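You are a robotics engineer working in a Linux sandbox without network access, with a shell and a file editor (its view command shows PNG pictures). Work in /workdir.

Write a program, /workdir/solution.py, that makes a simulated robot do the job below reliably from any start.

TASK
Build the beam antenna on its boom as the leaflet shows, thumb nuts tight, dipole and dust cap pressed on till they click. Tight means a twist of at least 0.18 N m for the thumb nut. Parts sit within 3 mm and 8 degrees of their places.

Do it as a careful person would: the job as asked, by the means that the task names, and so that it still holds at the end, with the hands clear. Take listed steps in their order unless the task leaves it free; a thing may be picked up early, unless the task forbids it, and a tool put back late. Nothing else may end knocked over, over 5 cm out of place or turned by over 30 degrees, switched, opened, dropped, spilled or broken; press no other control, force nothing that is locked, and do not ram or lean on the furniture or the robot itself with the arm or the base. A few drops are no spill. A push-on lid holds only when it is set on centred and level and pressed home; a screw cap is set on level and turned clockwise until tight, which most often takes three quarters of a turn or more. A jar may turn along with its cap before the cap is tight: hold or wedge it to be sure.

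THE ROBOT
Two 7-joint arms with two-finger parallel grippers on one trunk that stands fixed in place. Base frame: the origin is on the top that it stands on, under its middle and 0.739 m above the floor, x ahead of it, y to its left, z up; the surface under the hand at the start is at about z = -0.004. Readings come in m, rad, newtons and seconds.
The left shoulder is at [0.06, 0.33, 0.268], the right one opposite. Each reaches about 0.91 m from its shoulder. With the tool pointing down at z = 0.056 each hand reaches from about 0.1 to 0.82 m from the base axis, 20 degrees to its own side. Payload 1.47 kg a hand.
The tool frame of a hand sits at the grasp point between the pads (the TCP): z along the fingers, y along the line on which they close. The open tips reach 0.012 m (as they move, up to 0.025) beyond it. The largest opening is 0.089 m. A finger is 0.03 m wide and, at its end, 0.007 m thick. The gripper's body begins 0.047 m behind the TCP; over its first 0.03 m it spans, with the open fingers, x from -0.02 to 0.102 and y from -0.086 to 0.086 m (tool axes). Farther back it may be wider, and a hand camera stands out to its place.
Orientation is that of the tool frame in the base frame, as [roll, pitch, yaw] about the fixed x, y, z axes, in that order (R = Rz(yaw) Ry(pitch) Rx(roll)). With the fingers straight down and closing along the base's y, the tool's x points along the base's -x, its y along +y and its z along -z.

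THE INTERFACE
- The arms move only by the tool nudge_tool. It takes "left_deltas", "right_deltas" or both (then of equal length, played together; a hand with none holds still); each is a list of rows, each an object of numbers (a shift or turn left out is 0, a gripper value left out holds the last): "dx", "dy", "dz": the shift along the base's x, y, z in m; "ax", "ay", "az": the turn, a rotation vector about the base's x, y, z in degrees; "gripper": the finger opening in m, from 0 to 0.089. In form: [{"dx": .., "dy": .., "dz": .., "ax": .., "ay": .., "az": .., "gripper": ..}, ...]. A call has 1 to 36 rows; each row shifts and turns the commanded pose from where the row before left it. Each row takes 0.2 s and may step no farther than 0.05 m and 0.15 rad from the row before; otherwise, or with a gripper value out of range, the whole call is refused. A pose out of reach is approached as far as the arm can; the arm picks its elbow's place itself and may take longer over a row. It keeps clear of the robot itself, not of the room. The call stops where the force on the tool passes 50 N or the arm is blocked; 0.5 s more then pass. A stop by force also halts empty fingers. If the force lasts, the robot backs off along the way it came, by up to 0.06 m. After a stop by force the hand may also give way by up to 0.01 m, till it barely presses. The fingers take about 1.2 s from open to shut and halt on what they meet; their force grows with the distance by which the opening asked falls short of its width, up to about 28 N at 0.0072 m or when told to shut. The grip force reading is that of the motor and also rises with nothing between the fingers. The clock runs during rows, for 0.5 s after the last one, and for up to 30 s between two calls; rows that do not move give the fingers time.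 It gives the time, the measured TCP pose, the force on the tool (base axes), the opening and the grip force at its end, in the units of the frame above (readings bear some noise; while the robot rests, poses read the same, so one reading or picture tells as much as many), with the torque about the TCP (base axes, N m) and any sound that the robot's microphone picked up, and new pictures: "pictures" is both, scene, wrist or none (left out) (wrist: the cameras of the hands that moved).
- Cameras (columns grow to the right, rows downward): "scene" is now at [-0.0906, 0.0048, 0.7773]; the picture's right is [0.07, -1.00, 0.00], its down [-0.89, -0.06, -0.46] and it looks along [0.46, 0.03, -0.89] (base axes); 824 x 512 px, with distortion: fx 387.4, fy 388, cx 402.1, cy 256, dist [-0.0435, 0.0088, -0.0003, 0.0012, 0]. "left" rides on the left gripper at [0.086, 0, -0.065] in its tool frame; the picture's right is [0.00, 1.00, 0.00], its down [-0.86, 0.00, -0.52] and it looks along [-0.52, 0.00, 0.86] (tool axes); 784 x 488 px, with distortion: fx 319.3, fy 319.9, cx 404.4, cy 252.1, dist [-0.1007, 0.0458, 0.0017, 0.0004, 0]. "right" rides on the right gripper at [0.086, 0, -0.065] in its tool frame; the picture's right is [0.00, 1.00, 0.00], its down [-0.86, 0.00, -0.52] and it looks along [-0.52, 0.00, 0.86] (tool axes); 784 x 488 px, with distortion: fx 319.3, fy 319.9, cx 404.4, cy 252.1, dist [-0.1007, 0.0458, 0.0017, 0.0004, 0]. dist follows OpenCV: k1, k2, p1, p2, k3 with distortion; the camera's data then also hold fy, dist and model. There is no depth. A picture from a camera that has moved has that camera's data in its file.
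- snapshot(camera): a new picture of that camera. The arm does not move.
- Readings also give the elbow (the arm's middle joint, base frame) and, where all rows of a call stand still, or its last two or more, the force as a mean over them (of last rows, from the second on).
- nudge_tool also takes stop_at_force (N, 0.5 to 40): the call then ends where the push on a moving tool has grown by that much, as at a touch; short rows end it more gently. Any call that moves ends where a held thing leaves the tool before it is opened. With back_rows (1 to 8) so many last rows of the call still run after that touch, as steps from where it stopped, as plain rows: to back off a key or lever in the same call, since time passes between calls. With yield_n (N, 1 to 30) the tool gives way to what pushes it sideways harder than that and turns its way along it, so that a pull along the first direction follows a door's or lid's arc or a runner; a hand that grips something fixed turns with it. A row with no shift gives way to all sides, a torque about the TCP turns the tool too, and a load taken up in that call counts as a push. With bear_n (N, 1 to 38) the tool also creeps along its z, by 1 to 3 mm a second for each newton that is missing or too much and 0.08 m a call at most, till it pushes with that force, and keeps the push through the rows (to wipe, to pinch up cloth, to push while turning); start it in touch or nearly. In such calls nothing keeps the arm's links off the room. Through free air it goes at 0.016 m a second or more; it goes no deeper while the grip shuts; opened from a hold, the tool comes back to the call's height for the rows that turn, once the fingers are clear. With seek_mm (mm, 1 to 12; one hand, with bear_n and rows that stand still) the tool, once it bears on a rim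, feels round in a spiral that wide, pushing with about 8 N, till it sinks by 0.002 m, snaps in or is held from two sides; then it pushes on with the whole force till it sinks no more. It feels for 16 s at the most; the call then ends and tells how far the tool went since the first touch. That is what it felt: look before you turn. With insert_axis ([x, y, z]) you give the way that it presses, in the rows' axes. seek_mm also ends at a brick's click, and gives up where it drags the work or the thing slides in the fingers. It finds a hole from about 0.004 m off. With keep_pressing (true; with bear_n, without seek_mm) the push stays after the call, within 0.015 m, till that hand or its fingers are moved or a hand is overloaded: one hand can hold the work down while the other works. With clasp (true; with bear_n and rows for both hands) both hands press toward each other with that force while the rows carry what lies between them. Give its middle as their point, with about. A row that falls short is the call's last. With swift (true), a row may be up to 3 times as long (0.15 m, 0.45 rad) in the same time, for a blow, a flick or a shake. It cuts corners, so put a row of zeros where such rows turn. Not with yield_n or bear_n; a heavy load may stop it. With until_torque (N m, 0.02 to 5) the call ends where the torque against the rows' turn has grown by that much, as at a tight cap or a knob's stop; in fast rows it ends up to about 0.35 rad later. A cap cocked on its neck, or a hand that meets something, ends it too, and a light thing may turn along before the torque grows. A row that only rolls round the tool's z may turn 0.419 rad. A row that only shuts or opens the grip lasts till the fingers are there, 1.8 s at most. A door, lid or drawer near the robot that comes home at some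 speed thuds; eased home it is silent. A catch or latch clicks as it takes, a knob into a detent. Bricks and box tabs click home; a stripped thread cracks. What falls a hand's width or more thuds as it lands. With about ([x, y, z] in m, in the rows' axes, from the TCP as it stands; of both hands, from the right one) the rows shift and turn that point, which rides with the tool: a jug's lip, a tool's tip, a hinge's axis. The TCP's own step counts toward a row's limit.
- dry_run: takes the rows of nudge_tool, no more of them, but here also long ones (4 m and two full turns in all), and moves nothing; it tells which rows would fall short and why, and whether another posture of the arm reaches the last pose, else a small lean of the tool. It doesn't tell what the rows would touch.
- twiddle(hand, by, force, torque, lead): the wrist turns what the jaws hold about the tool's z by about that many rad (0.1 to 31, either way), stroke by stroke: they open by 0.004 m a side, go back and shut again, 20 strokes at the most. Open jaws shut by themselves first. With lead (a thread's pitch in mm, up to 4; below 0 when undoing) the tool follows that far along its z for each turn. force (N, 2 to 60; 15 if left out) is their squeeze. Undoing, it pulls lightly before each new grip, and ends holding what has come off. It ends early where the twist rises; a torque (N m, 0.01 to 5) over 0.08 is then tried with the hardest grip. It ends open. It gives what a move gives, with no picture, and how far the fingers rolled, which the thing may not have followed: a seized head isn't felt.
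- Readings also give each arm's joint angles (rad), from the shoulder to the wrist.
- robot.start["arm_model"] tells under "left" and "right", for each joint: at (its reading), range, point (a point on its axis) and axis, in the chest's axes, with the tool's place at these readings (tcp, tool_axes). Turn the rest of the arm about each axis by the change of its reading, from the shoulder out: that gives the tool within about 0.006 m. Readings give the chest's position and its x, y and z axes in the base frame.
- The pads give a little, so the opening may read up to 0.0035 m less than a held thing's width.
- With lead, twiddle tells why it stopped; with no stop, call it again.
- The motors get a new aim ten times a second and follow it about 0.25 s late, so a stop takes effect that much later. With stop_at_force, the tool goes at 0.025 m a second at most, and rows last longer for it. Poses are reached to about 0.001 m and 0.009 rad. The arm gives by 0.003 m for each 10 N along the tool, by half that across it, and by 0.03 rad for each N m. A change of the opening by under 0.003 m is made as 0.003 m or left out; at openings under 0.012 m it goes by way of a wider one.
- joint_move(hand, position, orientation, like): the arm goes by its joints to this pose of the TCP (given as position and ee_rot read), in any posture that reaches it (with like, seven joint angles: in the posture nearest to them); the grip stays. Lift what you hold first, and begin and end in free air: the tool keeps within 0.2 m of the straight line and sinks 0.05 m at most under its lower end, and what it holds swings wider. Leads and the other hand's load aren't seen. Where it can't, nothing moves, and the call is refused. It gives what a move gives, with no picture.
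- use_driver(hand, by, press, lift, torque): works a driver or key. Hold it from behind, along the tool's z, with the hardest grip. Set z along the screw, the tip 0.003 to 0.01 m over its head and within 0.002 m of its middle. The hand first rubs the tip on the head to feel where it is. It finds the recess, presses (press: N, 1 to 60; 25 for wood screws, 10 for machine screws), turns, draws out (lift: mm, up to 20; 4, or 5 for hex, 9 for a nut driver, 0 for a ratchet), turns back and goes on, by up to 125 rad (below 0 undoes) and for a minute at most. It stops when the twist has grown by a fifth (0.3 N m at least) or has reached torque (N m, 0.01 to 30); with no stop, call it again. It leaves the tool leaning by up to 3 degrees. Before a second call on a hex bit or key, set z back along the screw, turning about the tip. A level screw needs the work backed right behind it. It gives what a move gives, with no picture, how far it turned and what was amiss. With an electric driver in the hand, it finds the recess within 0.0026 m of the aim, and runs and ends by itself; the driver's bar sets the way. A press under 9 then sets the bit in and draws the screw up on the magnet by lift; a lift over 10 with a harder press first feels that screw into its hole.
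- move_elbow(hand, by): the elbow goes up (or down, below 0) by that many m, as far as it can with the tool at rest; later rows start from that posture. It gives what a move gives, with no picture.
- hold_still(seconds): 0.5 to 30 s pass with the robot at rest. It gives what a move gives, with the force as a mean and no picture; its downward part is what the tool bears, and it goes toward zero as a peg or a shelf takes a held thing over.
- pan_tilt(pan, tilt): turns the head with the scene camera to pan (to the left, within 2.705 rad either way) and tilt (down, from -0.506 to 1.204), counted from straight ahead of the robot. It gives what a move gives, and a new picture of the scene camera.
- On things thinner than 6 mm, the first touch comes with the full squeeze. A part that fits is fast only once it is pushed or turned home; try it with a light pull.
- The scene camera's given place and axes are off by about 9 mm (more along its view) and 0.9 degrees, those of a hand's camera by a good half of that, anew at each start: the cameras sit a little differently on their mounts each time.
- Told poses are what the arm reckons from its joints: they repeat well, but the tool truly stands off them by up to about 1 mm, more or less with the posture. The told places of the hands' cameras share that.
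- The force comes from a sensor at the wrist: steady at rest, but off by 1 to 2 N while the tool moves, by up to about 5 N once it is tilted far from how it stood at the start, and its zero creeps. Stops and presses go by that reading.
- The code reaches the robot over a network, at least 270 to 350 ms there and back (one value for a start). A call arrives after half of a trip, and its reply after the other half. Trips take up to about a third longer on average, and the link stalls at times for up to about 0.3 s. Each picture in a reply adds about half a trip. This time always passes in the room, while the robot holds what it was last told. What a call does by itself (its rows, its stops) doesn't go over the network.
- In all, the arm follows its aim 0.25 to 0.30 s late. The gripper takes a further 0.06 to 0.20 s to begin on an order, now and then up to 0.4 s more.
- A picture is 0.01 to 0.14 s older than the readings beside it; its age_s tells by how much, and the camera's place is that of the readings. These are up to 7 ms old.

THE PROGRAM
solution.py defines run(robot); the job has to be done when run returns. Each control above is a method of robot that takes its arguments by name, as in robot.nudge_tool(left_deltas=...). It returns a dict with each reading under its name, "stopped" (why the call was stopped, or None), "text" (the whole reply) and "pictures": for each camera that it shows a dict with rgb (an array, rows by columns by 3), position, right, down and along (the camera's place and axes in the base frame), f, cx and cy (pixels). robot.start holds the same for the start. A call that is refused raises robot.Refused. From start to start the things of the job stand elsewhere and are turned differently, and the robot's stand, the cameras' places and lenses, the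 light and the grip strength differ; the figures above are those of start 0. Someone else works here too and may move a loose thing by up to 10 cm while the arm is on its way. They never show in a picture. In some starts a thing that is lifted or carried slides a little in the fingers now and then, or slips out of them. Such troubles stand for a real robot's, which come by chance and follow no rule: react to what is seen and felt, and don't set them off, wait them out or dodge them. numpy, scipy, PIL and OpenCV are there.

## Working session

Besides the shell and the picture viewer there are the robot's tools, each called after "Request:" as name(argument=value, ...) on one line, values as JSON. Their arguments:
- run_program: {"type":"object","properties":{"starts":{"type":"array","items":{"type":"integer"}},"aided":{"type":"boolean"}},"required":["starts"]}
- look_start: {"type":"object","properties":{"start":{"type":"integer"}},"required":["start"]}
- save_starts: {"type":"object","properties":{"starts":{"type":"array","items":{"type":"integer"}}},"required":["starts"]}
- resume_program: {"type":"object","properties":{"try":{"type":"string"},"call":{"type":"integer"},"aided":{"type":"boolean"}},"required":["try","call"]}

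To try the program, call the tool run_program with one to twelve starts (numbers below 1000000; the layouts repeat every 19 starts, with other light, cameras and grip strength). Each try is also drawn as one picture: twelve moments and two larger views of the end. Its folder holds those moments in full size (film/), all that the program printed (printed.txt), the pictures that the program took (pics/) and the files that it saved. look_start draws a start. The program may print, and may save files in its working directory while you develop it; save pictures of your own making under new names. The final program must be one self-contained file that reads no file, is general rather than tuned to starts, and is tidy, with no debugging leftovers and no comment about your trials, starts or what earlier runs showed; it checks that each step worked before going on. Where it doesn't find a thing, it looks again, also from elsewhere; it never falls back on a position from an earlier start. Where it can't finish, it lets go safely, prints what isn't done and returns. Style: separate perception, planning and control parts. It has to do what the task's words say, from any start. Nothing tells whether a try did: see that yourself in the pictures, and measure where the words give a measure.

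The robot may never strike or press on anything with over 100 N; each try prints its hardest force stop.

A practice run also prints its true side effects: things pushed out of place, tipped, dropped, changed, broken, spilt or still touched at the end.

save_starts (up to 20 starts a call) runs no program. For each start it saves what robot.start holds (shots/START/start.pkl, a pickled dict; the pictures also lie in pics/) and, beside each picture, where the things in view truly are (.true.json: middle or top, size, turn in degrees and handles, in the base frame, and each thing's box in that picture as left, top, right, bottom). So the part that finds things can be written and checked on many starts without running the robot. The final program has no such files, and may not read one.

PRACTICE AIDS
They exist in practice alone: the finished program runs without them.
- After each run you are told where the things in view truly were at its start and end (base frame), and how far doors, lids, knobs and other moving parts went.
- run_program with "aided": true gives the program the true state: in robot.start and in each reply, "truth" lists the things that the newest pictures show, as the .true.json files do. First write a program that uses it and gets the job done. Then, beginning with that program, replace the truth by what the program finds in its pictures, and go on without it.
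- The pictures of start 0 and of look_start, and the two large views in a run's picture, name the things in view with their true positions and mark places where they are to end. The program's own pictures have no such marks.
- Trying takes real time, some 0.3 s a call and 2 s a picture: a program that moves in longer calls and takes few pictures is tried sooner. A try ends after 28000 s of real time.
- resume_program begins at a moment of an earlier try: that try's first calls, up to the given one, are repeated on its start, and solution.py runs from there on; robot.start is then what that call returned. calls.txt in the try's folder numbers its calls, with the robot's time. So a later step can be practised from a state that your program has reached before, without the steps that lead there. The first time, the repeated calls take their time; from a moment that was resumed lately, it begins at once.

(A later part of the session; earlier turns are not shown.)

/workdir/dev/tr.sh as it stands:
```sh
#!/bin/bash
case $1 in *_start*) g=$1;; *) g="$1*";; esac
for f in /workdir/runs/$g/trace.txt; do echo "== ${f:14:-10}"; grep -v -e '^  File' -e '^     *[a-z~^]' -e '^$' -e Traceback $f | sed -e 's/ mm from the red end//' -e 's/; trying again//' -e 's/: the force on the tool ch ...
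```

Request:
run_program(starts=[1,2,3,5,8,11], aided=true)

```text
start 1: the program ran to its end; ended at 851 s after 425 calls; force stops 0; side effects: none; picture: runs/047_start1/film.png
truly, at the start (base frame, m): element saddle middle [0.28, -0.227, 0.011], turned -28.0 degrees; red element middle [0.374, 0.375, 0.019], turned -91.0 degrees; element saddle middle [0.63, -0.357, 0.007], turned 110.0 degrees; gold element middle [0.375, 0.451, 0.019], turned -91.0 degrees; element saddle middle [0.485, -0.023, 0.007], turned -92.0 degrees; green element middle [0.373, 0.337, 0.019], turned -91.0 degrees; element saddle middle [0.463, -0.467, 0.007], turned 30.0 degrees; blue element middle [0.375, 0.413, 0.019], turned -91.0 degrees; thumb nut middle [0.319, -0.276, 0.012], turned -176.0 degrees; thumb nut middle [0.33, -0.336, 0.012], turned -116.0 degrees; thumb nut middle [0.201, -0.379, 0.004], turned 117.0 degrees; thumb nut middle [0.504, -0.309, 0.005], turned -12.0 degrees; loop dipole middle [0.324, 0.276, 0.018], turned -126.0 degrees; dust cap middle [0.461, -0.365, 0.012], turned 28.0 degrees; antenna boom middle [0.365, 0.017, 0.045], turned -88.0 degrees; antenna leaflet middle [0.618, 0.041, 0.129], turned -87.0 degrees
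truly, at the end (base frame, m): element saddle middle [0.28, -0.227, 0.011], turned -28.0 degrees; red element middle [0.324, -0.535, 0.001], turned 47.0 degrees; element saddle middle [0.63, -0.357, 0.007], turned 110.0 degrees; gold element middle [0.375, 0.451, 0.019], turned -91.0 degrees; element saddle middle [0.485, -0.023, 0.007], turned -92.0 degrees; green element middle [0.186, -0.019, 0.001], turned 47.0 degrees; element saddle middle [0.463, -0.467, 0.007], turned 30.0 degrees; blue element middle [0.375, 0.413, 0.019], turned -91.0 degrees; thumb nut middle [0.319, -0.276, 0.012], turned -176.0 degrees; thumb nut middle [0.33, -0.336, 0.012], turned -116.0 degrees; thumb nut middle [0.201, -0.379, 0.004], turned 117.0 degrees; thumb nut middle [0.504, -0.309, 0.005], turned -12.0 degrees; loop dipole middle [0.571, 0.395, 0.016], turned 137.0 degrees; dust cap middle [0.461, -0.365, 0.012], turned 28.0 degrees; plan key middle [0.276, 0.546, 0.028], turned -88.0 degrees; steward radio middle [0.278, -0.717, 0.075], turned -90.0 degrees

start 2: the program ran to its end; ended at 1336 s after 656 calls; force stops 0; side effects: none; picture: runs/047_start2/film.png
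truly, at the start (base frame, m): element saddle middle [0.604, -0.207, 0.001], turned 28.0 degrees; red element middle [0.494, 0.492, 0.013], turned -83.0 degrees; element saddle middle [0.434, 0.028, 0.001], turned 93.0 degrees; gold element middle [0.484, 0.568, 0.013], turned -83.0 degrees; element saddle middle [0.281, -0.107, 0.009], turned -34.0 degrees; green element middle [0.498, 0.455, 0.013], turned -83.0 degrees; element saddle middle [0.519, -0.151, 0.001], turned -20.0 degrees; blue element middle [0.489, 0.53, 0.013], turned -83.0 degrees; thumb nut middle [0.196, 0.038, -0.002], turned -91.0 degrees; thumb nut middle [0.265, -0.297, -0.001], turned -161.0 degrees; thumb nut middle [0.385, -0.15, 0.006], turned 68.0 degrees; thumb nut middle [0.115, -0.261, -0.002], turned -2.0 degrees; loop dipole middle [0.504, 0.409, 0.021], turned -83.0 degrees; dust cap middle [0.175, -0.126, -0.002], turned -124.0 degrees; antenna boom middle [0.345, 0.134, 0.039], turned -94.0 degrees; antenna leaflet middle [0.583, 0.13, 0.123], turned -94.0 degrees
truly, at the end (base frame, m): element saddle middle [0.604, -0.207, 0.001], turned 28.0 degrees; red element middle [0.531, -0.312, -0.005], turned -4.0 degrees; element saddle middle [0.434, 0.028, 0.001], turned 93.0 degrees; gold element middle [0.484, 0.568, 0.013], turned -83.0 degrees; element saddle middle [0.281, -0.107, 0.009], turned -34.0 degrees; green element middle [0.194, 0.517, -0.005], turned 41.0 degrees; element saddle middle [0.519, -0.151, 0.001], turned -20.0 degrees; blue element middle [0.489, 0.53, 0.013], turned -83.0 degrees; thumb nut middle [0.196, 0.038, -0.002], turned -91.0 degrees; thumb nut middle [0.265, -0.297, -0.001], turned -161.0 degrees; thumb nut middle [0.385, -0.15, 0.006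], turned 68.0 degrees; thumb nut middle [0.115, -0.261, -0.002], turned -2.0 degrees; loop dipole middle [0.405, -0.382, 0.01], turned -50.0 degrees; dust cap middle [0.175, -0.126, -0.002], turned -124.0 degrees; steward radio middle [0.286, -0.593, 0.069], turned -92.0 degrees; steward radio middle [0.176, -0.585, 0.069], turned -96.0 degrees

start 3: the program ran to its end; ended at 1019 s after 502 calls; force stops 0; side effects: none; picture: runs/047_start3/film.png
truly, at the start (base frame, m): element saddle middle [0.398, -0.296, 0.013], turned 21.0 degrees; red element middle [0.23, 0.397, 0.016], turned -60.0 degrees; element saddle middle [0.304, -0.18, 0.013], turned 142.0 degrees; gold element middle [0.192, 0.463, 0.016], turned -60.0 degrees; element saddle middle [0.375, -0.4, 0.005], turned -33.0 degrees; green element middle [0.248, 0.364, 0.016], turned -60.0 degrees; element saddle middle [0.39, -0.023, 0.005], turned -163.0 degrees; blue element middle [0.211, 0.43, 0.016], turned -60.0 degrees; thumb nut middle [0.475, -0.212, 0.001], turned -26.0 degrees; thumb nut middle [0.4, -0.174, 0.009], turned 72.0 degrees; thumb nut middle [0.356, -0.218, 0.009], turned 176.0 degrees; thumb nut middle [0.265, -0.435, 0.001], turned -94.0 degrees; loop dipole middle [0.375, 0.383, 0.01], turned 32.0 degrees; dust cap middle [0.333, -0.264, 0.01], turned -49.0 degrees; antenna leaflet middle [0.527, 0.075, 0.127], turned -89.0 degrees; antenna boom middle [0.29, 0.058, 0.042], turned -87.0 degrees
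truly, at the end (base frame, m): element saddle middle [0.398, -0.296, 0.013], turned 21.0 degrees; red element middle [0.359, 0.477, 0.0], turned -48.0 degrees; element saddle middle [0.304, -0.18, 0.013], turned 142.0 degrees; element saddle middle [0.375, -0.4, 0.005], turned -33.0 degrees; green element middle [0.15, 0.059, -0.002], turned 3.0 degrees; element saddle middle [0.39, -0.023, 0.005], turned -163.0 degrees; thumb nut middle [0.451, -0.166, 0.001], turned -23.0 degrees; thumb nut middle [0.4, -0.174, 0.009], turned 72.0 degrees; thumb nut middle [0.356, -0.218, 0.009], turned 176.0 degrees; thumb nut middle [0.265, -0.435, 0.001], turned -94.0 degrees; loop dipole middle [0.526, 0.482, 0.014], turned -176.0 degrees; dust cap middle [0.333, -0.264, 0.01], turned -49.0 degrees; steward radio middle [0.22, -0.678, 0.073], turned -89.0 degrees; steward radio middle [0.331, -0.671, 0.073], turned -85.0 degrees; repeater antenna middle [0.347, 0.595, 0.041], turned -87.0 degrees; steward radio middle [0.111, -0.684, 0.073], turned -84.0 degrees

start 5: the program ran to its end; ended at 1276 s after 644 calls; force stops 0; side effects: none; picture: runs/047_start5/film.png
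truly, at the start (base frame, m): element saddle middle [0.598, -0.318, 0.001], turned 146.0 degrees; red element middle [0.365, 0.316, 0.012], turned -95.0 degrees; element saddle middle [0.453, -0.108, 0.001], turned -47.0 degrees; gold element middle [0.371, 0.391, 0.012], turned -95.0 degrees; element saddle middle [0.396, -0.562, 0.001], turned -16.0 degrees; green element middle [0.362, 0.278, 0.012], turned -95.0 degrees; element saddle middle [0.344, -0.286, 0.009], turned -131.0 degrees; blue element middle [0.368, 0.354, 0.012], turned -95.0 degrees; thumb nut middle [0.488, -0.3, -0.003], turned -178.0 degrees; thumb nut middle [0.272, -0.452, 0.001], turned 34.0 degrees; thumb nut middle [0.259, -0.359, 0.005], turned 36.0 degrees; thumb nut middle [0.435, -0.178, -0.003], turned -121.0 degrees; loop dipole middle [0.384, 0.442, 0.005], turned 81.0 degrees; dust cap middle [0.194, -0.371, 0.006], turned -107.0 degrees; antenna boom middle [0.362, -0.026, 0.038], turned -99.0 degrees; element rest middle [0.364, 0.307, 0.0], turned -95.0 degrees
truly, at the end (base frame, m): element saddle middle [0.598, -0.318, 0.001], turned 146.0 degrees; red element middle [0.134, -0.063, -0.006], turned 172.0 degrees; element saddle middle [0.453, -0.108, 0.001], turned -47.0 degrees; gold element middle [0.371, 0.391, 0.012], turned -95.0 degrees; element saddle middle [0.396, -0.562, 0.001], turned -16.0 degrees; green element middle [0.158, 0.095, -0.006], turned 36.0 degrees; element saddle middle [0.344, -0.286, 0.009], turned -131.0 degrees; blue element middle [0.368, 0.354, 0.012], turned -95.0 degrees; thumb nut middle [0.488, -0.3, -0.003], turned -178.0 degrees; thumb nut middle [0.272, -0.452, 0.001], turned 34.0 degrees; thumb nut middle [0.259, -0.359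, 0.005], turned 36.0 degrees; thumb nut middle [0.435, -0.178, -0.003], turned -121.0 degrees; loop dipole middle [0.442, -0.432, 0.01], turned -8.0 degrees; dust cap middle [0.194, -0.371, 0.006], turned -107.0 degrees; steward radio middle [0.249, -0.747, 0.069], turned -97.0 degrees; steward radio middle [0.14, -0.731, 0.069], turned -101.0 degrees

start 8: the program ran to its end; ended at 1049 s after 524 calls; force stops 0; side effects: none; picture: runs/047_start8/film.png
truly, at the start (base frame, m): element saddle middle [0.358, -0.4, 0.008], turned -46.0 degrees; red element middle [0.37, 0.471, 0.019], turned -91.0 degrees; element saddle middle [0.457, -0.24, 0.016], turned -61.0 degrees; gold element middle [0.37, 0.547, 0.019], turned -91.0 degrees; element saddle middle [0.227, 0.008, 0.008], turned 159.0 degrees; green element middle [0.369, 0.433, 0.019], turned -91.0 degrees; element saddle middle [0.449, -0.124, 0.011], turned 163.0 degrees; blue element middle [0.37, 0.509, 0.019], turned -91.0 degrees; thumb nut middle [0.304, -0.268, 0.012], turned -102.0 degrees; thumb nut middle [0.541, -0.288, 0.004], turned 56.0 degrees; thumb nut middle [0.45, -0.452, 0.004], turned -103.0 degrees; thumb nut middle [0.376, -0.192, 0.012], turned -136.0 degrees; loop dipole middle [0.296, 0.371, 0.017], turned 180.0 degrees; dust cap middle [0.139, -0.128, 0.004], turned -127.0 degrees; antenna boom middle [0.34, 0.079, 0.045], turned -87.0 degrees; antenna leaflet middle [0.586, 0.082, 0.129], turned -86.0 degrees
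truly, at the end (base frame, m): element saddle middle [0.358, -0.4, 0.008], turned -46.0 degrees; red element middle [0.621, -0.379, 0.001], turned 3.0 degrees; element saddle middle [0.457, -0.24, 0.016], turned -61.0 degrees; gold element middle [0.37, 0.547, 0.019], turned -90.0 degrees; element saddle middle [0.229, 0.008, 0.008], turned 159.0 degrees; green element middle [0.199, 0.083, 0.001], turned -177.0 degrees; element saddle middle [0.449, -0.124, 0.011], turned 163.0 degrees; blue element middle [0.37, 0.509, 0.019], turned -90.0 degrees; thumb nut middle [0.304, -0.268, 0.012], turned -102.0 degrees; thumb nut middle [0.541, -0.288, 0.004], turned 56.0 degrees; thumb nut middle [0.45, -0.452, 0.004], turned -103.0 degrees; thumb nut middle [0.376, -0.192, 0.012], turned -136.0 degrees; loop dipole middle [0.546, 0.38, 0.016], turned 138.0 degrees; dust cap middle [0.139, -0.128, 0.004], turned -127.0 degrees; steward radio middle [0.26, -0.655, 0.075], turned -89.0 degrees; steward radio middle [0.151, -0.659, 0.075], turned -84.0 degrees

start 11: the program ran to its end; ended at 794 s after 390 calls; force stops 0; side effects: none; picture: runs/047_start11/film.png
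truly, at the start (base frame, m): element saddle middle [0.268, -0.238, 0.005], turned 2.0 degrees; red element middle [0.394, 0.289, 0.016], turned -61.0 degrees; element saddle middle [0.36, -0.589, 0.005], turned 37.0 degrees; gold element middle [0.356, 0.355, 0.016], turned -61.0 degrees; element saddle middle [0.213, -0.467, 0.005], turned -67.0 degrees; green element middle [0.412, 0.256, 0.016], turned -61.0 degrees; element saddle middle [0.191, -0.365, 0.005], turned 170.0 degrees; blue element middle [0.375, 0.322, 0.016], turned -61.0 degrees; thumb nut middle [0.468, -0.532, 0.001], turned -25.0 degrees; thumb nut middle [0.152, -0.173, 0.001], turned 156.0 degrees; thumb nut middle [0.456, -0.311, 0.009], turned 133.0 degrees; thumb nut middle [0.537, -0.362, 0.001], turned -32.0 degrees; loop dipole middle [0.435, 0.216, 0.025], turned -61.0 degrees; dust cap middle [0.266, -0.556, 0.002], turned -153.0 degrees; antenna leaflet middle [0.611, -0.059, 0.127], turned -88.0 degrees; antenna boom middle [0.358, -0.072, 0.042], turned -88.0 degrees
truly, at the end (base frame, m): element saddle middle [0.268, -0.238, 0.005], turned 2.0 degrees; red element middle [0.17, 0.13, -0.002], turned 137.0 degrees; element saddle middle [0.36, -0.589, 0.005], turned 37.0 degrees; gold element middle [0.356, 0.355, 0.016], turned -61.0 degrees; element saddle middle [0.213, -0.467, 0.005], turned -67.0 degrees; green element middle [0.632, -0.412, -0.002], turned 3.0 degrees; element saddle middle [0.191, -0.365, 0.005], turned 170.0 degrees; blue element middle [0.375, 0.322, 0.016], turned -61.0 degrees; thumb nut middle [0.468, -0.532, 0.001], turned -25.0 degrees; thumb nut middle [0.152, -0.173, 0.001], turned 156.0 degrees; thumb nut middle [0.456, -0.311, 0.009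], turned 133.0 degrees; thumb nut middle [0.537, -0.362, 0.001], turned -32.0 degrees; loop dipole middle [0.562, 0.347, 0.014], turned -178.0 degrees; dust cap middle [0.266, -0.556, 0.002], turned -153.0 degrees; orange link plug middle [0.261, 0.577, 0.017], turned -88.0 degrees; white link plug middle [0.264, 0.517, 0.017], turned -88.0 degrees
```

```bash
cd /workdir && for s in 1 2 3 5 8 11; do W=140 dev/tr.sh 047_start$s | grep -E "==|FORCED|LAID|UNDER|WAYOUT|REGAINED|PRINT|SLID|Error|END|heard|left the" | cut -c1-130; done
```

```text
== 047_start1
 82 160 REGAINED red element 
 90 175 FORCED red element (36, 0, 68, np.float64(0.012)) up 1.0
111 217 LAID [563.7 -526.5 4.4 | -0.0 -0.0 137.0]
118 227 PRINT FAILED forced no grip on the red element is in reach
140 268 inspect SLID [-0. -1.4 0.3] sup 0.86 open 12.0 err [0.5 0.5 0.3] yaw 137.0 tilt 0
147 286 UNDER red element [82.3 -37.8 22.0 | 0.0 0.0 -13.8]
155 298 WAYOUT [[0.0, 0.0, 4.0], [-70.0, -4.0, 0.0], [-0.0, -0.0, 50.0]]
174 338 REGAINED red element 
183 353 WAYOUT [[0.0, 0.0, 4.0], [3.0, 12.0, 0.0], [0.0, -0.0, 50.0]]
220 431 REGAINED dipole 
229 444 FORCED dipole (0, 0, 40, np.float64(0.025)) up 1.0
246 483 LAID [228.6 -97.9 19.9 | 0.0 0.0 2.0]
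253 494 FORCED dipole (0, 0, -70, np.float64(0.025)) up 1.0
270 530 LAID [187.3 -59.3 19.9 | -0.0 -0.0 -178.0]
298 583 UNDER dipole [-77.5 -40.8 37.3 | 0.0 0.0 5.7]
308 601 WAYOUT [[0.0, 0.0, 4.0], [-69.0, 9.0, 0.0], [0.0, 0.0, 50.0]]
328 648 REGAINED dipole 
347 683 inspect SLID [ 0.1 -1.3 0.1] sup 0.91 open 12.0 err [ 0.7 -0.4 0.3] yaw -94.0 tilt 0
353 699 REGAINED green element 
360 709 PRINT FAILED forced no grip on the green element is in reach
369 731 PRINT FAILED forced no grip on the green element is in reach
397 794 UNDER green element [-62.6 -55.0 22.0 | 0.0 0.0 173.8]
404 805 WAYOUT [[0.0, 0.0, 4.0], [-45.0, 3.0, 0.0], [-0.0, -0.0, 50.0]]
423 846 REGAINED green element 
425 850 END cpu 114
== 047_start2
 84 166 REGAINED red element 
 91 176 FORCED red element (36, 0, -87, np.float64(0.012)) up 1.0
108 214 LAID [308.3 427.6 -1.6 | -0.0 0.0 -49.5]
115 225 FORCED red element (24, 0, -88, np.float64(0.012)) up 1.0
121 241 PRINT FAILED forced the hand met something beside the red element
143 279 inspect SLID [ 0.1 -1.2 0.3] sup 0.86 open 12.2 err [0. 0.1 0.2] yaw -50.0 tilt 0
151 298 UNDER red element [168.2 -41.0 7.0 | 0.0 0.0 171.7]
159 314 WAYOUT [[0.0, 0.0, 4.0], [-31.0, -33.0, 0.0], [0.0, -0.0, 50.0]]
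174 342 inspect SLID [-0.1 -1.1 -0. ] sup 0.89 open 12.2 err [-0.4 0. -0.1] yaw 77.0 tilt 0
181 361 REGAINED red element 
209 417 REGAINED dipole 
216 427 FORCED dipole (24, 12, 46, np.float64(0.025)) up 1.0
228 452 inspect SLID [-0.6 -1.3 0.1] sup 0.33 open 25.0 err [0.4 0.2 3.3] yaw -49.0 tilt 0
234 469 LAID [311.4 467.5 13.8 | -0.0 0.0 -49.5]
241 479 FORCED dipole (24, 0, 61, np.float64(0.025)) up 1.0
251 502 > {'stop_at_force': 8} z74.9 F [0.3, -0.5, 0.3] stopped in row 9 (left hand): the held thing left the tool
253 504 PRINT FAILED forced the dipole slipped out of the fingers
284 567 UNDER dipole [179.8 52.8 22.3 | 0.0 0.0 -6.9]
518 1061 PRINT no loose dipole was found
530 1084 WAYOUT [[0.0, 0.0, 4.0], [-30.0, -34.0, 0.0], [0.0, -0.0, 50.0]]
549 1127 REGAINED dipole 
574 1175 REGAINED green element 
581 1186 PRINT FAILED forced no grip on the green element is in reach
590 1209 FORCED green element (24, 0, 42, np.float64(0.012)) up 1.0
607 1245 LAID [308.3 427.6 -1.6 | -0.0 0.0 -49.5]
625 1276 > {'stop_at_force': 8} z43.6 F [-0.8, -0.3, 0.3] stopped in row 5 (left hand): the held thing left the tool
627 1277 PRINT FAILED under the green element slipped out of the fingers
655 1334 REGAINED green element 
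656 1336 END cpu 211
== 047_start3
 79 154 inspect SLID [-0.8 -1.4 0. ] sup 0.74 open 11.9 err [-0.2 0.1 0.2] yaw -60.0 tilt 0
 80 157 > joint_move {} z111.3 F [0.6, -0.6, -0.1] stopped (left hand): the held thing left the tool
 80 157 !! put_down left TROUBLE the left arm stopped: stopped (left hand): the held thing left the tool
 80 157 PRINT the left arm stopped: stopped (left hand): the held thing left the tool
 98 198 PRINT the red element had to be brought into the open
118 234 > {'stop_at_force': 8} z51.5 F [0.7, -0.5, -0.1] stopped in row 6 (left hand): the held thing left the tool
120 235 PRINT the red element slipped out of the fingers
146 282 inspect SLID [ 0. -1.1 0.4] sup 0.87 open 11.9 err [-0.6 0.1 1. ] yaw 169.0 tilt 180
153 303 REGAINED red element 
162 316 PRINT FAILED forced no grip on the red element is in reach
171 336 PRINT FAILED forced no grip on the red element is in reach
202 400 UNDER red element [-94.0 46.8 22.0 | 0.0 0.0 12.7]
209 410 WAYOUT [[0.0, 0.0, 4.0], [-3.0, 130.0, 0.0], [-0.0, -0.0, 50.0]]
224 443 inspect SLID [ 0.1 -1.1 0.4] sup 0.86 open 11.9 err [-0.3 -0.3 -0.1] yaw -74.0 tilt 180
230 456 REGAINED red element 
246 493 PRINT the hand met something beside the dipole
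292 586 REGAINED dipole 
300 599 FORCED dipole (60, 12, -73, np.float64(0.025)) up 1.0
306 614 PRINT FAILED forced the dipole has been moved
317 635 FORCED dipole (48, 0, -76, np.float64(0.025)) up 1.0
339 682 LAID [532.3 -319.3 17.2 | 0.0 0.0 -176.6]
366 741 UNDER dipole [-56.9 -46.7 37.3 | 0.0 0.0 -5.0]
379 764 WAYOUT [[0.0, 0.0, 4.0], [-70.0, 2.0, 0.0], [-0.0, -0.0, 50.0]]
400 814 REGAINED dipole 
419 847 inspect SLID [-0.9 -1.6 0.2] sup 0.71 open 11.9 err [ 0.3 -0. 0.4] yaw -60.0 tilt 0
425 865 REGAINED green element 
433 877 PRINT FAILED forced no grip on the green element is in reach
442 897 PRINT FAILED forced no grip on the green element is in reach
465 940 inspect SLID [-0. -1.1 0.4] sup 0.76 open 11.9 err [-0.2 0.3 0.6] yaw -176.0 tilt 0
473 960 UNDER green element [-56.5 -37.6 22.0 | 0.0 0.0 6.6]
481 972 WAYOUT [[0.0, 0.0, 4.0], [-70.0, 6.0, 0.0], [-0.0, -0.0, 50.0]]
500 1014 REGAINED green element 
502 1018 END cpu 157
== 047_start5
 77 151 inspect SLID [ 0. -1.1 0.2] sup 0.88 open 12.2 err [0.3 0.1 1.3] yaw -95.0 tilt 0
 82 165 REGAINED red element 
 89 175 FORCED red element (24, 0, -88, np.float64(0.012)) up 1.0
110 220 LAID [197.1 89.4 -2.3 | -0.0 -0.0 171.4]
117 230 FORCED red element (24, 0, -69, np.float64(0.012)) up 1.0
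130 253 inspect SLID [-0.6 -1.5 0.4] sup 0.75 open 12.2 err [ 0.1 -0. 0.9] yaw 172.0 tilt 0
136 269 LAID [561.5 357.8 -2.0 | -0.0 0.0 -53.6]
155 302 inspect SLID [ 0. -1.7 0.3] sup 0.90 open 12.2 err [-0.4 0.3 0.9] yaw -54.0 tilt 0
163 327 UNDER red element [170.0 -54.9 7.0 | 0.0 0.0 -172.4]
172 344 WAYOUT [[0.0, 0.0, 4.0], [-1.0, -45.0, 0.0], [0.0, 0.0, 50.0]]
181 362 PRINT the red element has been moved
192 383 WAYOUT [[0.0, 0.0, 4.0], [11.0, -44.0, 0.0], [0.0, -0.0, 50.0]]
200 400 PRINT the red element has been moved
211 417 WAYOUT [[0.0, 0.0, 4.0], [-12.0, -43.0, 0.0], [-0.0, 0.0, 50.0]]
221 437 PRINT the red element has been moved
239 481 PRINT the red element had to be brought into the open
261 525 WAYOUT [[0.0, 0.0, 4.0], [-60.0, 36.0, 0.0], [0.0, -0.0, 50.0]]
279 563 REGAINED red element 
325 658 REGAINED dipole 
332 668 FORCED dipole (60, 0, 73, np.float64(0.025)) up -1.0
355 714 LAID [526.5 -405.6 12.5 | -180.0 -0.0 81.4]
363 728 FORCED dipole (0, 12, -40, np.float64(0.025)) up -1.0
380 763 LAID [474.9 -478.7 12.5 | -180.0 0.0 36.4]
443 887 UNDER dipole [78.1 54.7 37.3 | 0.0 0.0 2.0]
456 912 WAYOUT [[0.0, 0.0, 4.0], [-14.0, -129.0, 0.0], [0.0, 0.0, 50.0]]
511 1022 REGAINED dipole 
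537 1073 REGAINED green element 
544 1084 FORCED green element (36, 0, 71, np.float64(0.012)) up 1.0
556 1107 inspect SLID [-0.8 1.1 -0. ] sup 0.66 open 12.2 err [ 0.1 0.4 -1.7] yaw -99.0 tilt 0
562 1126 LAID [157.5 95.4 -2.3 | -0.0 0.0 -53.6]
569 1136 FORCED green element (36, 0, 43, np.float64(0.012)) up 1.0
588 1173 LAID [224.6 4.3 -2.3 | 0.0 0.0 -8.6]
608 1207 inspect SLID [ 0.1 -1.1 0. ] sup 0.83 open 12.2 err [ 0.1 0.6 -0. ] yaw -9.0 tilt 0
609 1210 > joint_move {} z99.8 F [-0.1, -0.1, 1.0] stopped (left hand): the held thing left the tool
609 1210 PRINT FAILED under the left arm stopped: stopped (left hand): the held thing left the tool
642 1271 REGAINED green element 
644 1276 END cpu 140
== 047_start8
 74 142 > {'stop_at_force': 8} z70.0 F [0.1, -0.2, 0.0] stopped in row 6 (left hand): the held thing left the tool
 76 143 PRINT the red element slipped out of the fingers
101 186 inspect SLID [-0.1 -1.2 0.3] sup 0.92 open 12.0 err [ 0. -0.7 0.3] yaw -90.0 tilt 0
106 200 REGAINED red element 
115 213 PRINT FAILED forced no grip on the red element is in reach
125 236 FORCED red element (12, 0, -55, np.float64(0.012)) up 1.0
145 281 LAID [163.3 1.1 4.3 | 0.0 -0.0 137.6]
172 336 UNDER red element [-163.1 -52.7 7.0 | 0.0 0.0 13.5]
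189 372 WAYOUT [[0.0, 0.0, 20.0], [-69.0, -72.0, 0.0], [-0.0, 0.0, 50.0]]
204 402 inspect SLID [-0.1 -1. 0.2] sup 0.82 open 12.0 err [-1. -0.3 0.4] yaw 106.0 tilt 0
212 421 REGAINED red element 
226 452 PRINT the hand met something beside the dipole
270 534 REGAINED dipole 
279 551 FORCED dipole (36, 12, 79, np.float64(0.025)) up 1.0
298 596 LAID [582.8 460.6 19.4 | -0.0 0.0 2.6]
307 610 FORCED dipole (24, 0, -61, np.float64(0.025)) up 1.0
326 651 LAID [581.0 500.6 19.4 | 0.0 -0.0 -177.4]
356 713 UNDER dipole [64.9 -48.4 37.3 | 0.0 0.0 179.5]
363 722 WAYOUT [[0.0, 0.0, 4.0], [-62.0, 33.0, 0.0], [-0.0, 0.0, 50.0]]
384 773 REGAINED dipole 
409 820 REGAINED green element 
416 830 PRINT FAILED forced no grip on the green element is in reach
426 850 FORCED green element (36, 0, -60, np.float64(0.012)) up 1.0
446 890 LAID [541.1 498.7 4.1 | -0.0 0.0 -42.4]
466 924 inspect SLID [-0. -1.2 0.3] sup 0.91 open 12.0 err [ 0.6 -0.6 0.4] yaw -43.0 tilt 0
473 942 UNDER green element [-179.0 42.6 7.0 | 0.0 0.0 -170.4]
481 955 WAYOUT [[0.0, 0.0, 4.0], [14.0, 43.0, 0.0], [0.0, -0.0, 50.0]]
491 976 PRINT the green element has been moved
502 995 WAYOUT [[0.0, 0.0, 4.0], [2.0, 45.0, 0.0], [-0.0, -0.0, 50.0]]
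522 1042 REGAINED green element 
524 1049 END cpu 154
== 047_start11
 81 161 REGAINED red element 
 90 176 PRINT FAILED forced no grip on the red element is in reach
 99 196 PRINT FAILED forced no grip on the red element is in reach
120 236 inspect SLID [-0.1 -2.8 0.3] sup 0.78 open 12.0 err [ 0.1 0.1 -0.1] yaw -178.0 tilt 0
128 263 UNDER red element [67.1 50.9 22.0 | 0.0 0.0 171.3]
135 272 WAYOUT [[0.0, 0.0, 20.0], [-19.0, -169.0, 0.0], [-0.0, 0.0, 50.0]]
155 321 REGAINED red element 
181 376 REGAINED dipole 
189 389 FORCED dipole (0, 0, -70, np.float64(0.025)) up 1.0
206 425 LAID [602.7 307.7 17.1 | 0.0 0.0 -177.7]
214 439 FORCED dipole (60, 0, 73, np.float64(0.025)) up 1.0
234 484 LAID [602.7 307.7 17.1 | 0.0 0.0 -177.7]
262 539 UNDER dipole [-173.8 -47.7 22.3 | 0.0 0.0 0.1]
270 550 WAYOUT [[0.0, 0.0, 4.0], [-2.0, 45.0, 0.0], [0.0, -0.0, 50.0]]
290 595 REGAINED dipole 
309 626 inspect SLID [ 0. -1.4 0. ] sup 0.84 open 12.0 err [-1.4 0.6 -0.7] yaw -60.0 tilt 0
315 642 REGAINED green element 
324 658 PRINT FAILED forced no grip on the green element is in reach
333 678 PRINT FAILED forced no grip on the green element is in reach
354 718 inspect SLID [ 0.1 -1.4 0.1] sup 0.85 open 12.0 err [-0.6 -0.4 0.1] yaw -178.0 tilt 0
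360 732 UNDER green element [62.1 -41.6 22.0 | 0.0 0.0 173.8]
368 744 WAYOUT [[0.0, 0.0, 4.0], [-58.0, 39.0, 0.0], [-0.0, -0.0, 50.0]]
389 792 REGAINED green element 
390 794 END cpu 115
```

```bash
cd /workdir && W=170 dev/tr.sh 047_start5 160 240; W=170 dev/tr.sh 047_start2 280 535 | head -50; W=170 dev/tr.sh 047_start8 470 503; cat dev/lastpics.py; cat src/d_find.py
```

```text
== 047_start5
163 327 UNDER red element [170.0 -54.9 7.0 | 0.0 0.0 -172.4]
172 344 identify red element [280.8 -185.7 -6.6 | -0.0 -0.0 -90.8] 0.86 err [-0.2 0.3 -0.6] yaw 89.0 tilt 0
172 344 WAYOUT [[0.0, 0.0, 4.0], [-1.0, -45.0, 0.0], [0.0, 0.0, 50.0]]
172 344 take right grip(w12 lean0 c0.2) slant 0 spare 16
181 362 PRINT the red element has been moved
192 383 identify red element [280.7 -185.9 -7.2 | -0.0 0.0 -90.9] 0.81 err [-0.3 0.1 -1.2] yaw 89.0 tilt 0
192 383 WAYOUT [[0.0, 0.0, 4.0], [11.0, -44.0, 0.0], [0.0, -0.0, 50.0]]
192 383 take right grip(w12 lean0 c0.5) slant 0 spare 16
200 400 PRINT the red element has been moved
211 417 identify red element [280.8 -185.8 -6.4 | 0.0 -0.0 -90.9] 0.86 err [-0.2 0.2 -0.4] yaw 89.0 tilt 0
211 417 WAYOUT [[0.0, 0.0, 4.0], [-12.0, -43.0, 0.0], [-0.0, 0.0, 50.0]]
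211 417 take right grip(w12 lean0 c2.2) slant 0 spare 16
221 437 PRINT the red element has been moved
232 456 identify red element [281.0 -186.0 -6.6 | -0.0 0.0 -90.9] 0.83 err [-0. -0. -0.6] yaw 89.0 tilt 0
232 456 ## _swing_boom right red element [281.0 -186.0 -6.6 | -0.0 0.0 -90.9]
232 456 ## shove right False [ -1. -35. 0.] [-0. -0.12 -0.99]
239 481 PRINT the red element had to be brought into the open
== 047_start2
284 567 UNDER dipole [179.8 52.8 22.3 | 0.0 0.0 -6.9]
293 585 EMPTY dipole [383.8 -50.0 13.1 | 0.0 0.0 -101.5]
311 616 identify dipole [-7.7 314.8 33.1 | 2.8 44.6 -147.0] 0.16 err [-391.7 363.8 23.1] yaw -101.0 tilt 0
315 627 identify dipole [-11.4 332.2 25.8 | 1.3 -43.9 -41.9] 0.22 err [-395.4 381.2 15.8] yaw -101.0 tilt 0
318 636 identify dipole [-16.0 330.9 28.4 | -3.1 -31.8 -132.4] 0.20 err [-400. 379.9 18.4] yaw -101.0 tilt 0
322 647 identify dipole [-8.3 322.9 28.7 | 177.9 42.9 47.8] 0.18 err [-392.3 371.9 18.7] yaw -101.0 tilt 0
327 663 identify dipole [-9.2 317.3 32.3 | -11.2 32.1 -131.1] 0.19 err [-393.2 366.3 22.3] yaw -101.0 tilt 0
327 663 EMPTY dipole [-11.8 323.7 14.3 | -0.0 -0.0 -142.5]
354 713 EMPTY dipole [355.0 -107.0 14.3 | -0.0 0.0 -44.5]
363 726 EMPTY dipole [434.7 -121.0 14.3 | -0.0 0.0 -108.5]
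380 752 EMPTY dipole [-15.8 -466.1 14.3 | -0.0 -0.0 -154.5]
390 784 identify dipole [-9.6 -329.6 27.8 | -12.0 31.7 -151.7] 0.17 err [-393.6 -280.6 17.8] yaw -101.0 tilt 0
394 792 identify dipole [-6.5 -316.7 16.8 | 159.6 46.9 113.1] 0.14 err [-390.5 -267.7 6.8] yaw -101.0 tilt 0
399 805 identify dipole [-6.9 -318.7 24.6 | 0.0 0.0 -45.7] 0.15 err [-390.9 -269.7 14.6] yaw -101.0 tilt 0
405 830 identify dipole [-2.0 -350.2 16.9 | 10.9 90.0 -127.0] 0.11 err [-386. -301.2 6.9] yaw -101.0 tilt 0
409 840 identify dipole [6.7 -355.3 15.7 | -154.1 90.0 71.5] 0.13 err [-377.3 -306.3 5.7] yaw -101.0 tilt 0
409 840 EMPTY dipole [-11.3 -312.0 14.3 | -0.0 -0.0 -154.5]
433 889 EMPTY dipole [187.7 74.0 14.3 | -0.0 -0.0 -140.5]
439 900 identify dipole [305.8 660.5 6.3 | -8.5 37.8 173.9] 0.17 err [-78.2 709.5 -3.7] yaw -101.0 tilt 0
445 913 identify dipole [304.6 654.1 0.4 | 168.8 79.6 68.4] 0.11 err [-79.4 703.1 -9.6] yaw -101.0 tilt 0
448 920 EMPTY dipole [315.6 649.7 14.3 | -0.0 0.0 -100.5]
459 941 identify dipole [-21.1 332.3 28.3 | 178.4 -38.4 49.3] 0.18 err [-405.1 381.3 18.3] yaw -101.0 tilt 0
464 955 identify dipole [-7.5 315.4 25.0 | 64.6 90.0 -89.7] 0.17 err [-391.5 364.4 15. ] yaw -101.0 tilt 0
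469 970 identify dipole [-7.8 319.7 30.5 | 1.2 43.5 -148.4] 0.14 err [-391.8 368.7 20.5] yaw -101.0 tilt 0
472 976 identify dipole [-12.1 334.0 17.4 | -177.2 48.0 28.1] 0.15 err [-396.1 383. 7.4] yaw -101.0 tilt 0
472 976 EMPTY dipole [-1.1 251.0 14.3 | -0.0 0.0 -118.5]
480 993 identify dipole [488.7 642.0 5.1 | 67.5 -90.0 -78.7] 0.12 err [104.7 691. -4.9] yaw -101.0 tilt 0
492 1014 identify dipole [313.9 650.0 2.3 | 120.3 75.3 19.9] 0.17 err [-70.1 699. -7.7] yaw -101.0 tilt 0
492 1014 EMPTY dipole [481.3 632.7 14.3 | 0.0 0.0 -6.5]
512 1053 EMPTY dipole [329.8 -279.2 14.3 | -0.0 0.0 -102.5]
518 1061 EMPTY dipole [128.1 -261.8 14.3 | -0.0 0.0 -72.5]
518 1061 PRINT no loose dipole was found
530 1084 identify dipole [384.0 -49.2 10.5 | -0.0 0.0 -101.3] 0.73 err [ 0. -0.2 0.5] yaw -101.0 tilt 0
530 1084 WAYOUT [[0.0, 0.0, 4.0], [-30.0, -34.0, 0.0], [0.0, -0.0, 50.0]]
530 1084 take right grip(w30 lean0 c0.6) slant 0 spare 16
== 047_start8
473 942 UNDER green element [-179.0 42.6 7.0 | 0.0 0.0 -170.4]
481 955 identify green element [375.7 258.6 1.0 | -0.0 0.0 -77.6] 0.77 err [ 0.7 -1.4 -0. ] yaw 102.0 tilt 0
481 955 WAYOUT [[0.0, 0.0, 4.0], [14.0, 43.0, 0.0], [0.0, -0.0, 50.0]]
481 955 take left grip(w12 lean0 c0.2) slant 0 spare 16
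491 976 PRINT the green element has been moved
502 995 identify green element [375.7 259.0 -0.1 | 0.0 0.0 -77.7] 0.80 err [ 0.7 -1. -1.1] yaw 102.0 tilt 0
502 995 WAYOUT [[0.0, 0.0, 4.0], [2.0, 45.0, 0.0], [-0.0, -0.0, 50.0]]
502 995 take left grip(w12 lean0 c0.2) slant 0 spare 16
import cv2,glob,numpy as np,os,json,sys
fs=sorted(glob.glob(f'/workdir/runs/{sys.argv[1]}/pics/*.png'),key=lambda f:int(os.path.basename(f).split('_')[0]))
a,b=int(sys.argv[2]),int(sys.argv[3]); fs=[f for f in fs if a<=int(os.path.basename(f).split('_')[0])<=b][:20]
ims=[]
for f in fs:
    im=cv2.resize(cv2.imread(f),(392,244),interpolation=cv2.INTER_AREA); j=json.load(open(f[:-3]+'json'))
    ims.append(cv2.putText(im,os.path.basename(f)+str(np.round(j['position'],2)),(3,14),0,.45,(0,255,255)))
while len(ims)%4: ims.append(0*ims[0])
cv2.imwrite('/tmp/m.png',np.vstack([np.hstack(ims[i:i+4]) for i in range(0,len(ims),4)]))


def brush(size):
    return cv2.getStructuringElement(cv2.MORPH_ELLIPSE, (size, size))


def ring(radius):
    return cv2.circle(np.zeros((2 * radius + 1,) * 2, np.uint8), (radius, radius), radius, 1)


class TopView:
    """A view redrawn from straight above, with only what lies in the open."""

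    CELL = 1.5 * MM

    def __init__(self, view, bench):
        self.view, self.level = view, bench.level
        self.frame = bench.frame @ pose([bench.X_RANGE[0], bench.Y_RANGE[0], 12 * MM])
        x, y = np.meshgrid(*[np.arange(0, high - low, self.CELL) for low, high in (bench.X_RANGE, bench.Y_RANGE)])
        points = apply(self.frame, np.stack([x, y, 0 * x], -1))
        pixels = view.project(points)
        steep = unit(view.eye - points)[..., 2] > 0.42
        furniture, dark, foot = [view.sample(pixels, mask) > 0 for mask in bench.masks(view)]
        self.open = view.shows(pixels) & steep & ~furniture
        self.bare, self.foot = self.open & ~dark, self.open & foot
        colours = view.sample(pixels)
        self.relative = colours / self._usual(colours[self.bare])
        grey = self.relative.mean(-1)
        ground = cv2.medianBlur(np.where(self.bare, np.clip(100 * grey, 60, 255), 100).astype(np.uint8), 55) / 100
        self.shade = grey / np.where(self.foot, self._usual(grey[self.foot]), ground)
        self.coloured = self.relative.max(-1) > 1.45 * self.relative.min(-1) + 0.08

    @staticmethod
    def _usual(values):
        return np.maximum(np.median(values, 0), 0.01) if len(values) else 1.0

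    def mask(self, colour, darker_than=0.72):
        """Which cells have a part's colour, taken against the bench's own."""
        r, g, b = np.moveaxis(self.relative, -1, 0)
        if colour == "black":
            return (self.shade < darker_than) & ~self.coloured & (self.bare | self.foot)
        if colour == "white":
            return (self.shade > 1.25) & ~self.coloured & (g > 1.05)
        if colour == "brass":
            around = cv2.erode(self.shade, ring(5))
            glinting = (around > 1.15) & (around > self.shade + 0.3) & (cv2.erode(g, ring(5)) > 1.1)
            return (((g > 1.3 * b) & (r > 0.95 * g) & (r < 1.5 * g) & (r > 0.8) & (b > 0.22 * r))
                    | (cv2.dilate(glinting.astype(np.uint8), brush(15)) > 0))
        if colour == "orange":
            return (r > 1.6 * g) & (g > 1.2 * b) & (r > 0.6)
        if colour == "red":
            return (r > 2.6 * g) & (g < 1.5 * b + 0.08) & (r > 0.5)
        if colour == "gold":
            return (g > 2.2 * b) & (r > g) & (r < 1.8 * g) & (r > 0.8)
        if colour == "green":
            return (g > 1.6 * r) & (g > 1.3 * b) & (g > 0.4)
        return (b > 1.8 * r) & (b > 1.3 * g) & (b > 0.5)

    def sees(self, point):
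        """Whether a part at this place would show."""
        cell = apply(inverse(self.frame), self.view.on_level(self.view.project(point), self.frame[2, 3]))
        cells = cell[:2] / self.CELL + np.array([[(0, 0), (9, 0), (-9, 0), (0, 9), (0, -9)]])
        return self.view.sample(cells, self.bare.astype(np.uint8)).all()

    def spots(self, kind):
        """Patches that may be such a part: a level pose with y along the patch, and how well it suits, up to 1."""
        shades = (0.72, 0.64, 0.57, 0.5, 0.44) if kind.colour == "black" else (None,)
        patches = [patch for shade in shades for patch in self._patches(kind, self.mask(kind.colour, shade))]
        found = []
        for place, suits in sorted(patches, key=lambda patch: -patch[1]):
            if all(length(place[:3, 3] - better[:3, 3]) > 0.018 for better, _ in found):
                found.append((place, suits))
        return found

    def _patches(self, kind, mask):
        mask = (mask & self.open).astype(np.uint8)
        slim = kind in ELEMENTS or kind is NUTS
        if kind is DIPOLES:
            plug = cv2.dilate((self.mask("brass") & self.open).astype(np.uint8), brush(9))
            mask |= plug & cv2.morphologyEx(mask, cv2.MORPH_CLOSE, brush(21))
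        else:
            mask = cv2.morphologyEx(mask, cv2.MORPH_CLOSE, brush(13 if kind is CAPS else 7))
        solid = cv2.morphologyEx(mask, cv2.MORPH_OPEN, brush(3 if slim else 9))
        size = np.sort(np.ptp(kind.shape.pieces[0], axis=0))
        usual = 1.25 * size[1] * size[2] / self.CELL ** 2
        _, _, stats, middles = cv2.connectedComponentsWithStats(solid)
        for share, middle in zip(stats[1:, cv2.CC_STAT_AREA] / usual, middles[1:]):
            if not 0.2 < share < 3:
                continue
            angle, suits = self._longest_line(mask, middle) if kind.long else (0, self._plain_around(middle))
            suits = suits ** 3 * min(1.0, 1.5 * share, 1.7 / share) ** 2
            if kind.colour == "black":
                suits *= self._sharp_around(middle)
            if middle[0] > mask.shape[1] - 0.07 / self.CELL:
                suits *= 0.2
            if suits > 0.03:
                place = self.frame @ pose([*middle * self.CELL, 0], turn((angle - np.pi / 2) * Z))
                height = self.level + (24 if kind.long else 10) * MM
                place[:3, 3] = self.view.on_level(self.view.project(place[:3, 3]), height)
                yield place, suits

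    def _sharp_around(self, middle):
        """How surely a dark patch has a sharp rim on all sides, which a shadow has not."""
        cells = middle + rod(np.zeros(3), Z, 1)[:24, None, :2] * np.arange(24)[:, None]
        light = np.log(self.view.sample(cells, self.relative).mean(-1) + 0.05)
        shown = np.minimum.accumulate(self.view.sample(cells, self.open.astype(np.uint8)), 1)
        inside = np.percentile(light[:, 2:6], 70)
        rise = np.minimum(light[:, 8:] - light[:, 5:-3], 0.6 * (light[:, 8:] - inside)) * shown[:, 8:]
        sharp = np.clip((rise.max(1) - 0.07) / 0.12, 0.3 * (1 - shown[:, 14]), 1)
        return np.interp(sharp.mean(), (0.45, 0.9), (0, 1)) ** 2

    def _plain_around(self, middle):
        cells = middle + rod(np.zeros(3), Z, 0.025 / self.CELL)[None, :24, :2]
        return 1 - 0.6 * min(1.0, 2 * self.view.sample(cells, (self.coloured & self.open).astype(np.float32)).mean())

    def _longest_line(self, mask, middle):
        angles = np.arange(0, np.pi, 2 * DEG)
        steps = np.arange(-0.07, 0.07, self.CELL) / self.CELL
        lines = middle + steps[:, None] * np.c_[np.cos(angles), np.sin(angles)][:, None]
        filled = self.view.sample(lines, cv2.dilate(mask, brush(13)).astype(np.float32)).mean(1)
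        smooth = sum((9 - abs(k)) * np.roll(filled, k) for k in range(-8, 9))
        return angles[smooth.argmax()], filled.max()


def meeting_point(views, points, near):
    """Where the lines of sight to the points come closest to each other."""
    normal, push = 0.003 * np.eye(3), 0.003 * near
    for view, point in zip(views, points):
        sight = unit(point - view.eye)
        across = np.eye(3) - np.outer(sight, sight)
        normal, push = normal + across, push + across @ point
    return np.linalg.solve(normal, push)


def identify(views, kind, spot, bench):
    """The pose of the part near a spot, whichever way it lies, and how well the views bear it out."""
    def evidence(place):
        adrift = abs(bench.height_over(apply(place, kind.shape.corners)).min())
        edges = (edge_votes(views, kind.shape, place) - np.interp(adrift / MM, (1.5, 3.5), (0.4, 0.5))).sum()
        return edges + sum(plug_votes(view, place) for view in views if kind is DIPOLES)

    place = max((fit_resting(views, kind, spot, rest) for rest in kind.rests), key=evidence)
    if kind in ELEMENTS and place[2, 2] < 0:
        place = place @ pose(axes=turn(np.pi * Y))
    return place, support(views, kind.shape, place)


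def plug_votes(view, place):
    """How clearly brass shows where a dipole in this pose has its plug; below zero where it should but does not."""
    points = np.mgrid[-5:6:2.5, -9:10:3, -18:-11:3].reshape(3, -1).T * MM
    in_sight = DIPOLE.crossings(apply(inverse(place), view.eye), points).argmin(1) == DIPOLE.materials.index("brass")
    pixels = view.project(apply(place, points))
    white = view.sample(view.project(apply(place, [[15 * MM * Y, -15 * MM * Y]])))[0].max(0)
    _, green, blue = ((view.sample(pixels[None])[0] + 5) / (white + 5)).T
    votes = np.clip((green / blue - 1.08) / 0.12, 0, 1) * (green > 0.45) - 0.15
    return np.clip(votes[in_sight & view.shows(pixels)].sum(), -10, 20)


def fit_resting(views, kind, spot, rest):
    """The best pose of a part near a spot, if it lies in about this way."""
    upright = abs(rest[2, 2]) > 0.999
    if kind.long or (upright and not kind.spins):
        angles = [0]
    else:
        angles = range(0, 180 if upright else 360, 30 if kind.spins else 45)
    slides = range(-36, 37, 9) if kind in ELEMENTS else (0,)
    tried = []
    for angle, slide, rise in itertools.product(angles, slides, (0, 4, -4) if len(angles) * len(slides) < 7 else (0,)):
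        guess = spot @ pose(np.array([0, slide, rise]) * MM, turn(angle * DEG * Z) @ rest)
        tried.append(fit_pose(views, kind.shape, guess, leeway(6, (1, 1, 15), guess[:3, :3].T), (12, 9, 6, 4)))
    tried.sort(key=lambda place: -support(views, kind.shape, place))
    place, _ = best_fit(views, kind.shape, tried[:3], leeway(4, 8), (7, 5, 4, 3, 3, 2, 2))
    jogs = [shifted(place, 2.5 * MM * d) for d in (0 * Z, Z, -Z, X, -X, Y, -Y)]
    place, _ = best_fit(views, kind.shape, jogs, leeway(3, 5), (4, 3, 3, 2, 2))
    return refine(views, kind.shape, place)


def refine(views, shape, place):
    """A last fit of a lying part, which is taken to lie flat unless the views clearly say otherwise."""
    free, merit = best_fit(views, shape, [place], leeway(2, 4), (4, 3, 2, 2))
    flat = levelled(free)
    slight = (length(step_between(free, flat)[3:]) < 10 * DEG
              or length(apply(free, shape.corners) - apply(flat, shape.corners)).max() < 3 * MM)
    flat, flat_merit = best_fit(views, shape, [flat], leeway(2, (0.02, 0.02, 4), flat[:3, :3].T), (3, 2, 2))
    return flat if flat_merit > merit - (0.15 if slight else 0) else free


def best_fit(views, shape, guesses, stiffness, reaches):
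    """Of the fits from several guesses the one that the views bear out best, and how well."""
    places = [fit_pose(views, shape, guess, stiffness, reaches) for guess in guesses]
    merits = [support(views, shape, place) for place in places]
    return places[np.argmax(merits)], max(merits)


def find_in_hand(view, shape, tool, held):
    """A part's pose between the jaws, and how well the view bears it out.

    One view hardly tells depth, so the part is taken to have slid straight down, if at all, unless that fits badly.
    """
    before = tool @ held
    place, merit = best_fit([view], shape, [before], leeway(0.1, 0.1), (3, 2, 2))
    sunk = [shifted(before, -depth * MM * Z) for depth in range(-2, 7, 2)]
    anywhere = [tool @ shifted(held, np.array([x, 0, z]) * MM) for x in range(-8, 9, 4) for z in (-3, 0, 3)]
    for guesses, stiffness, gain in ((sunk, leeway((0.1, 0.1, 3), 0.2, before[:3, :3].T), 0.05),
                                     (anywhere, leeway((3, 0.1, 3), (0.1, 5, 0.1), held[:3, :3].T), 0.2)):
        slid, slid_merit = best_fit([view], shape, guesses, stiffness, (6, 5, 4, 3, 2, 2))
        if slid_merit > max(merit + gain, 0.28):
            place, merit = slid, slid_merit
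        if merit > 0.6:
            break
    return inverse(tool) @ place, merit
```

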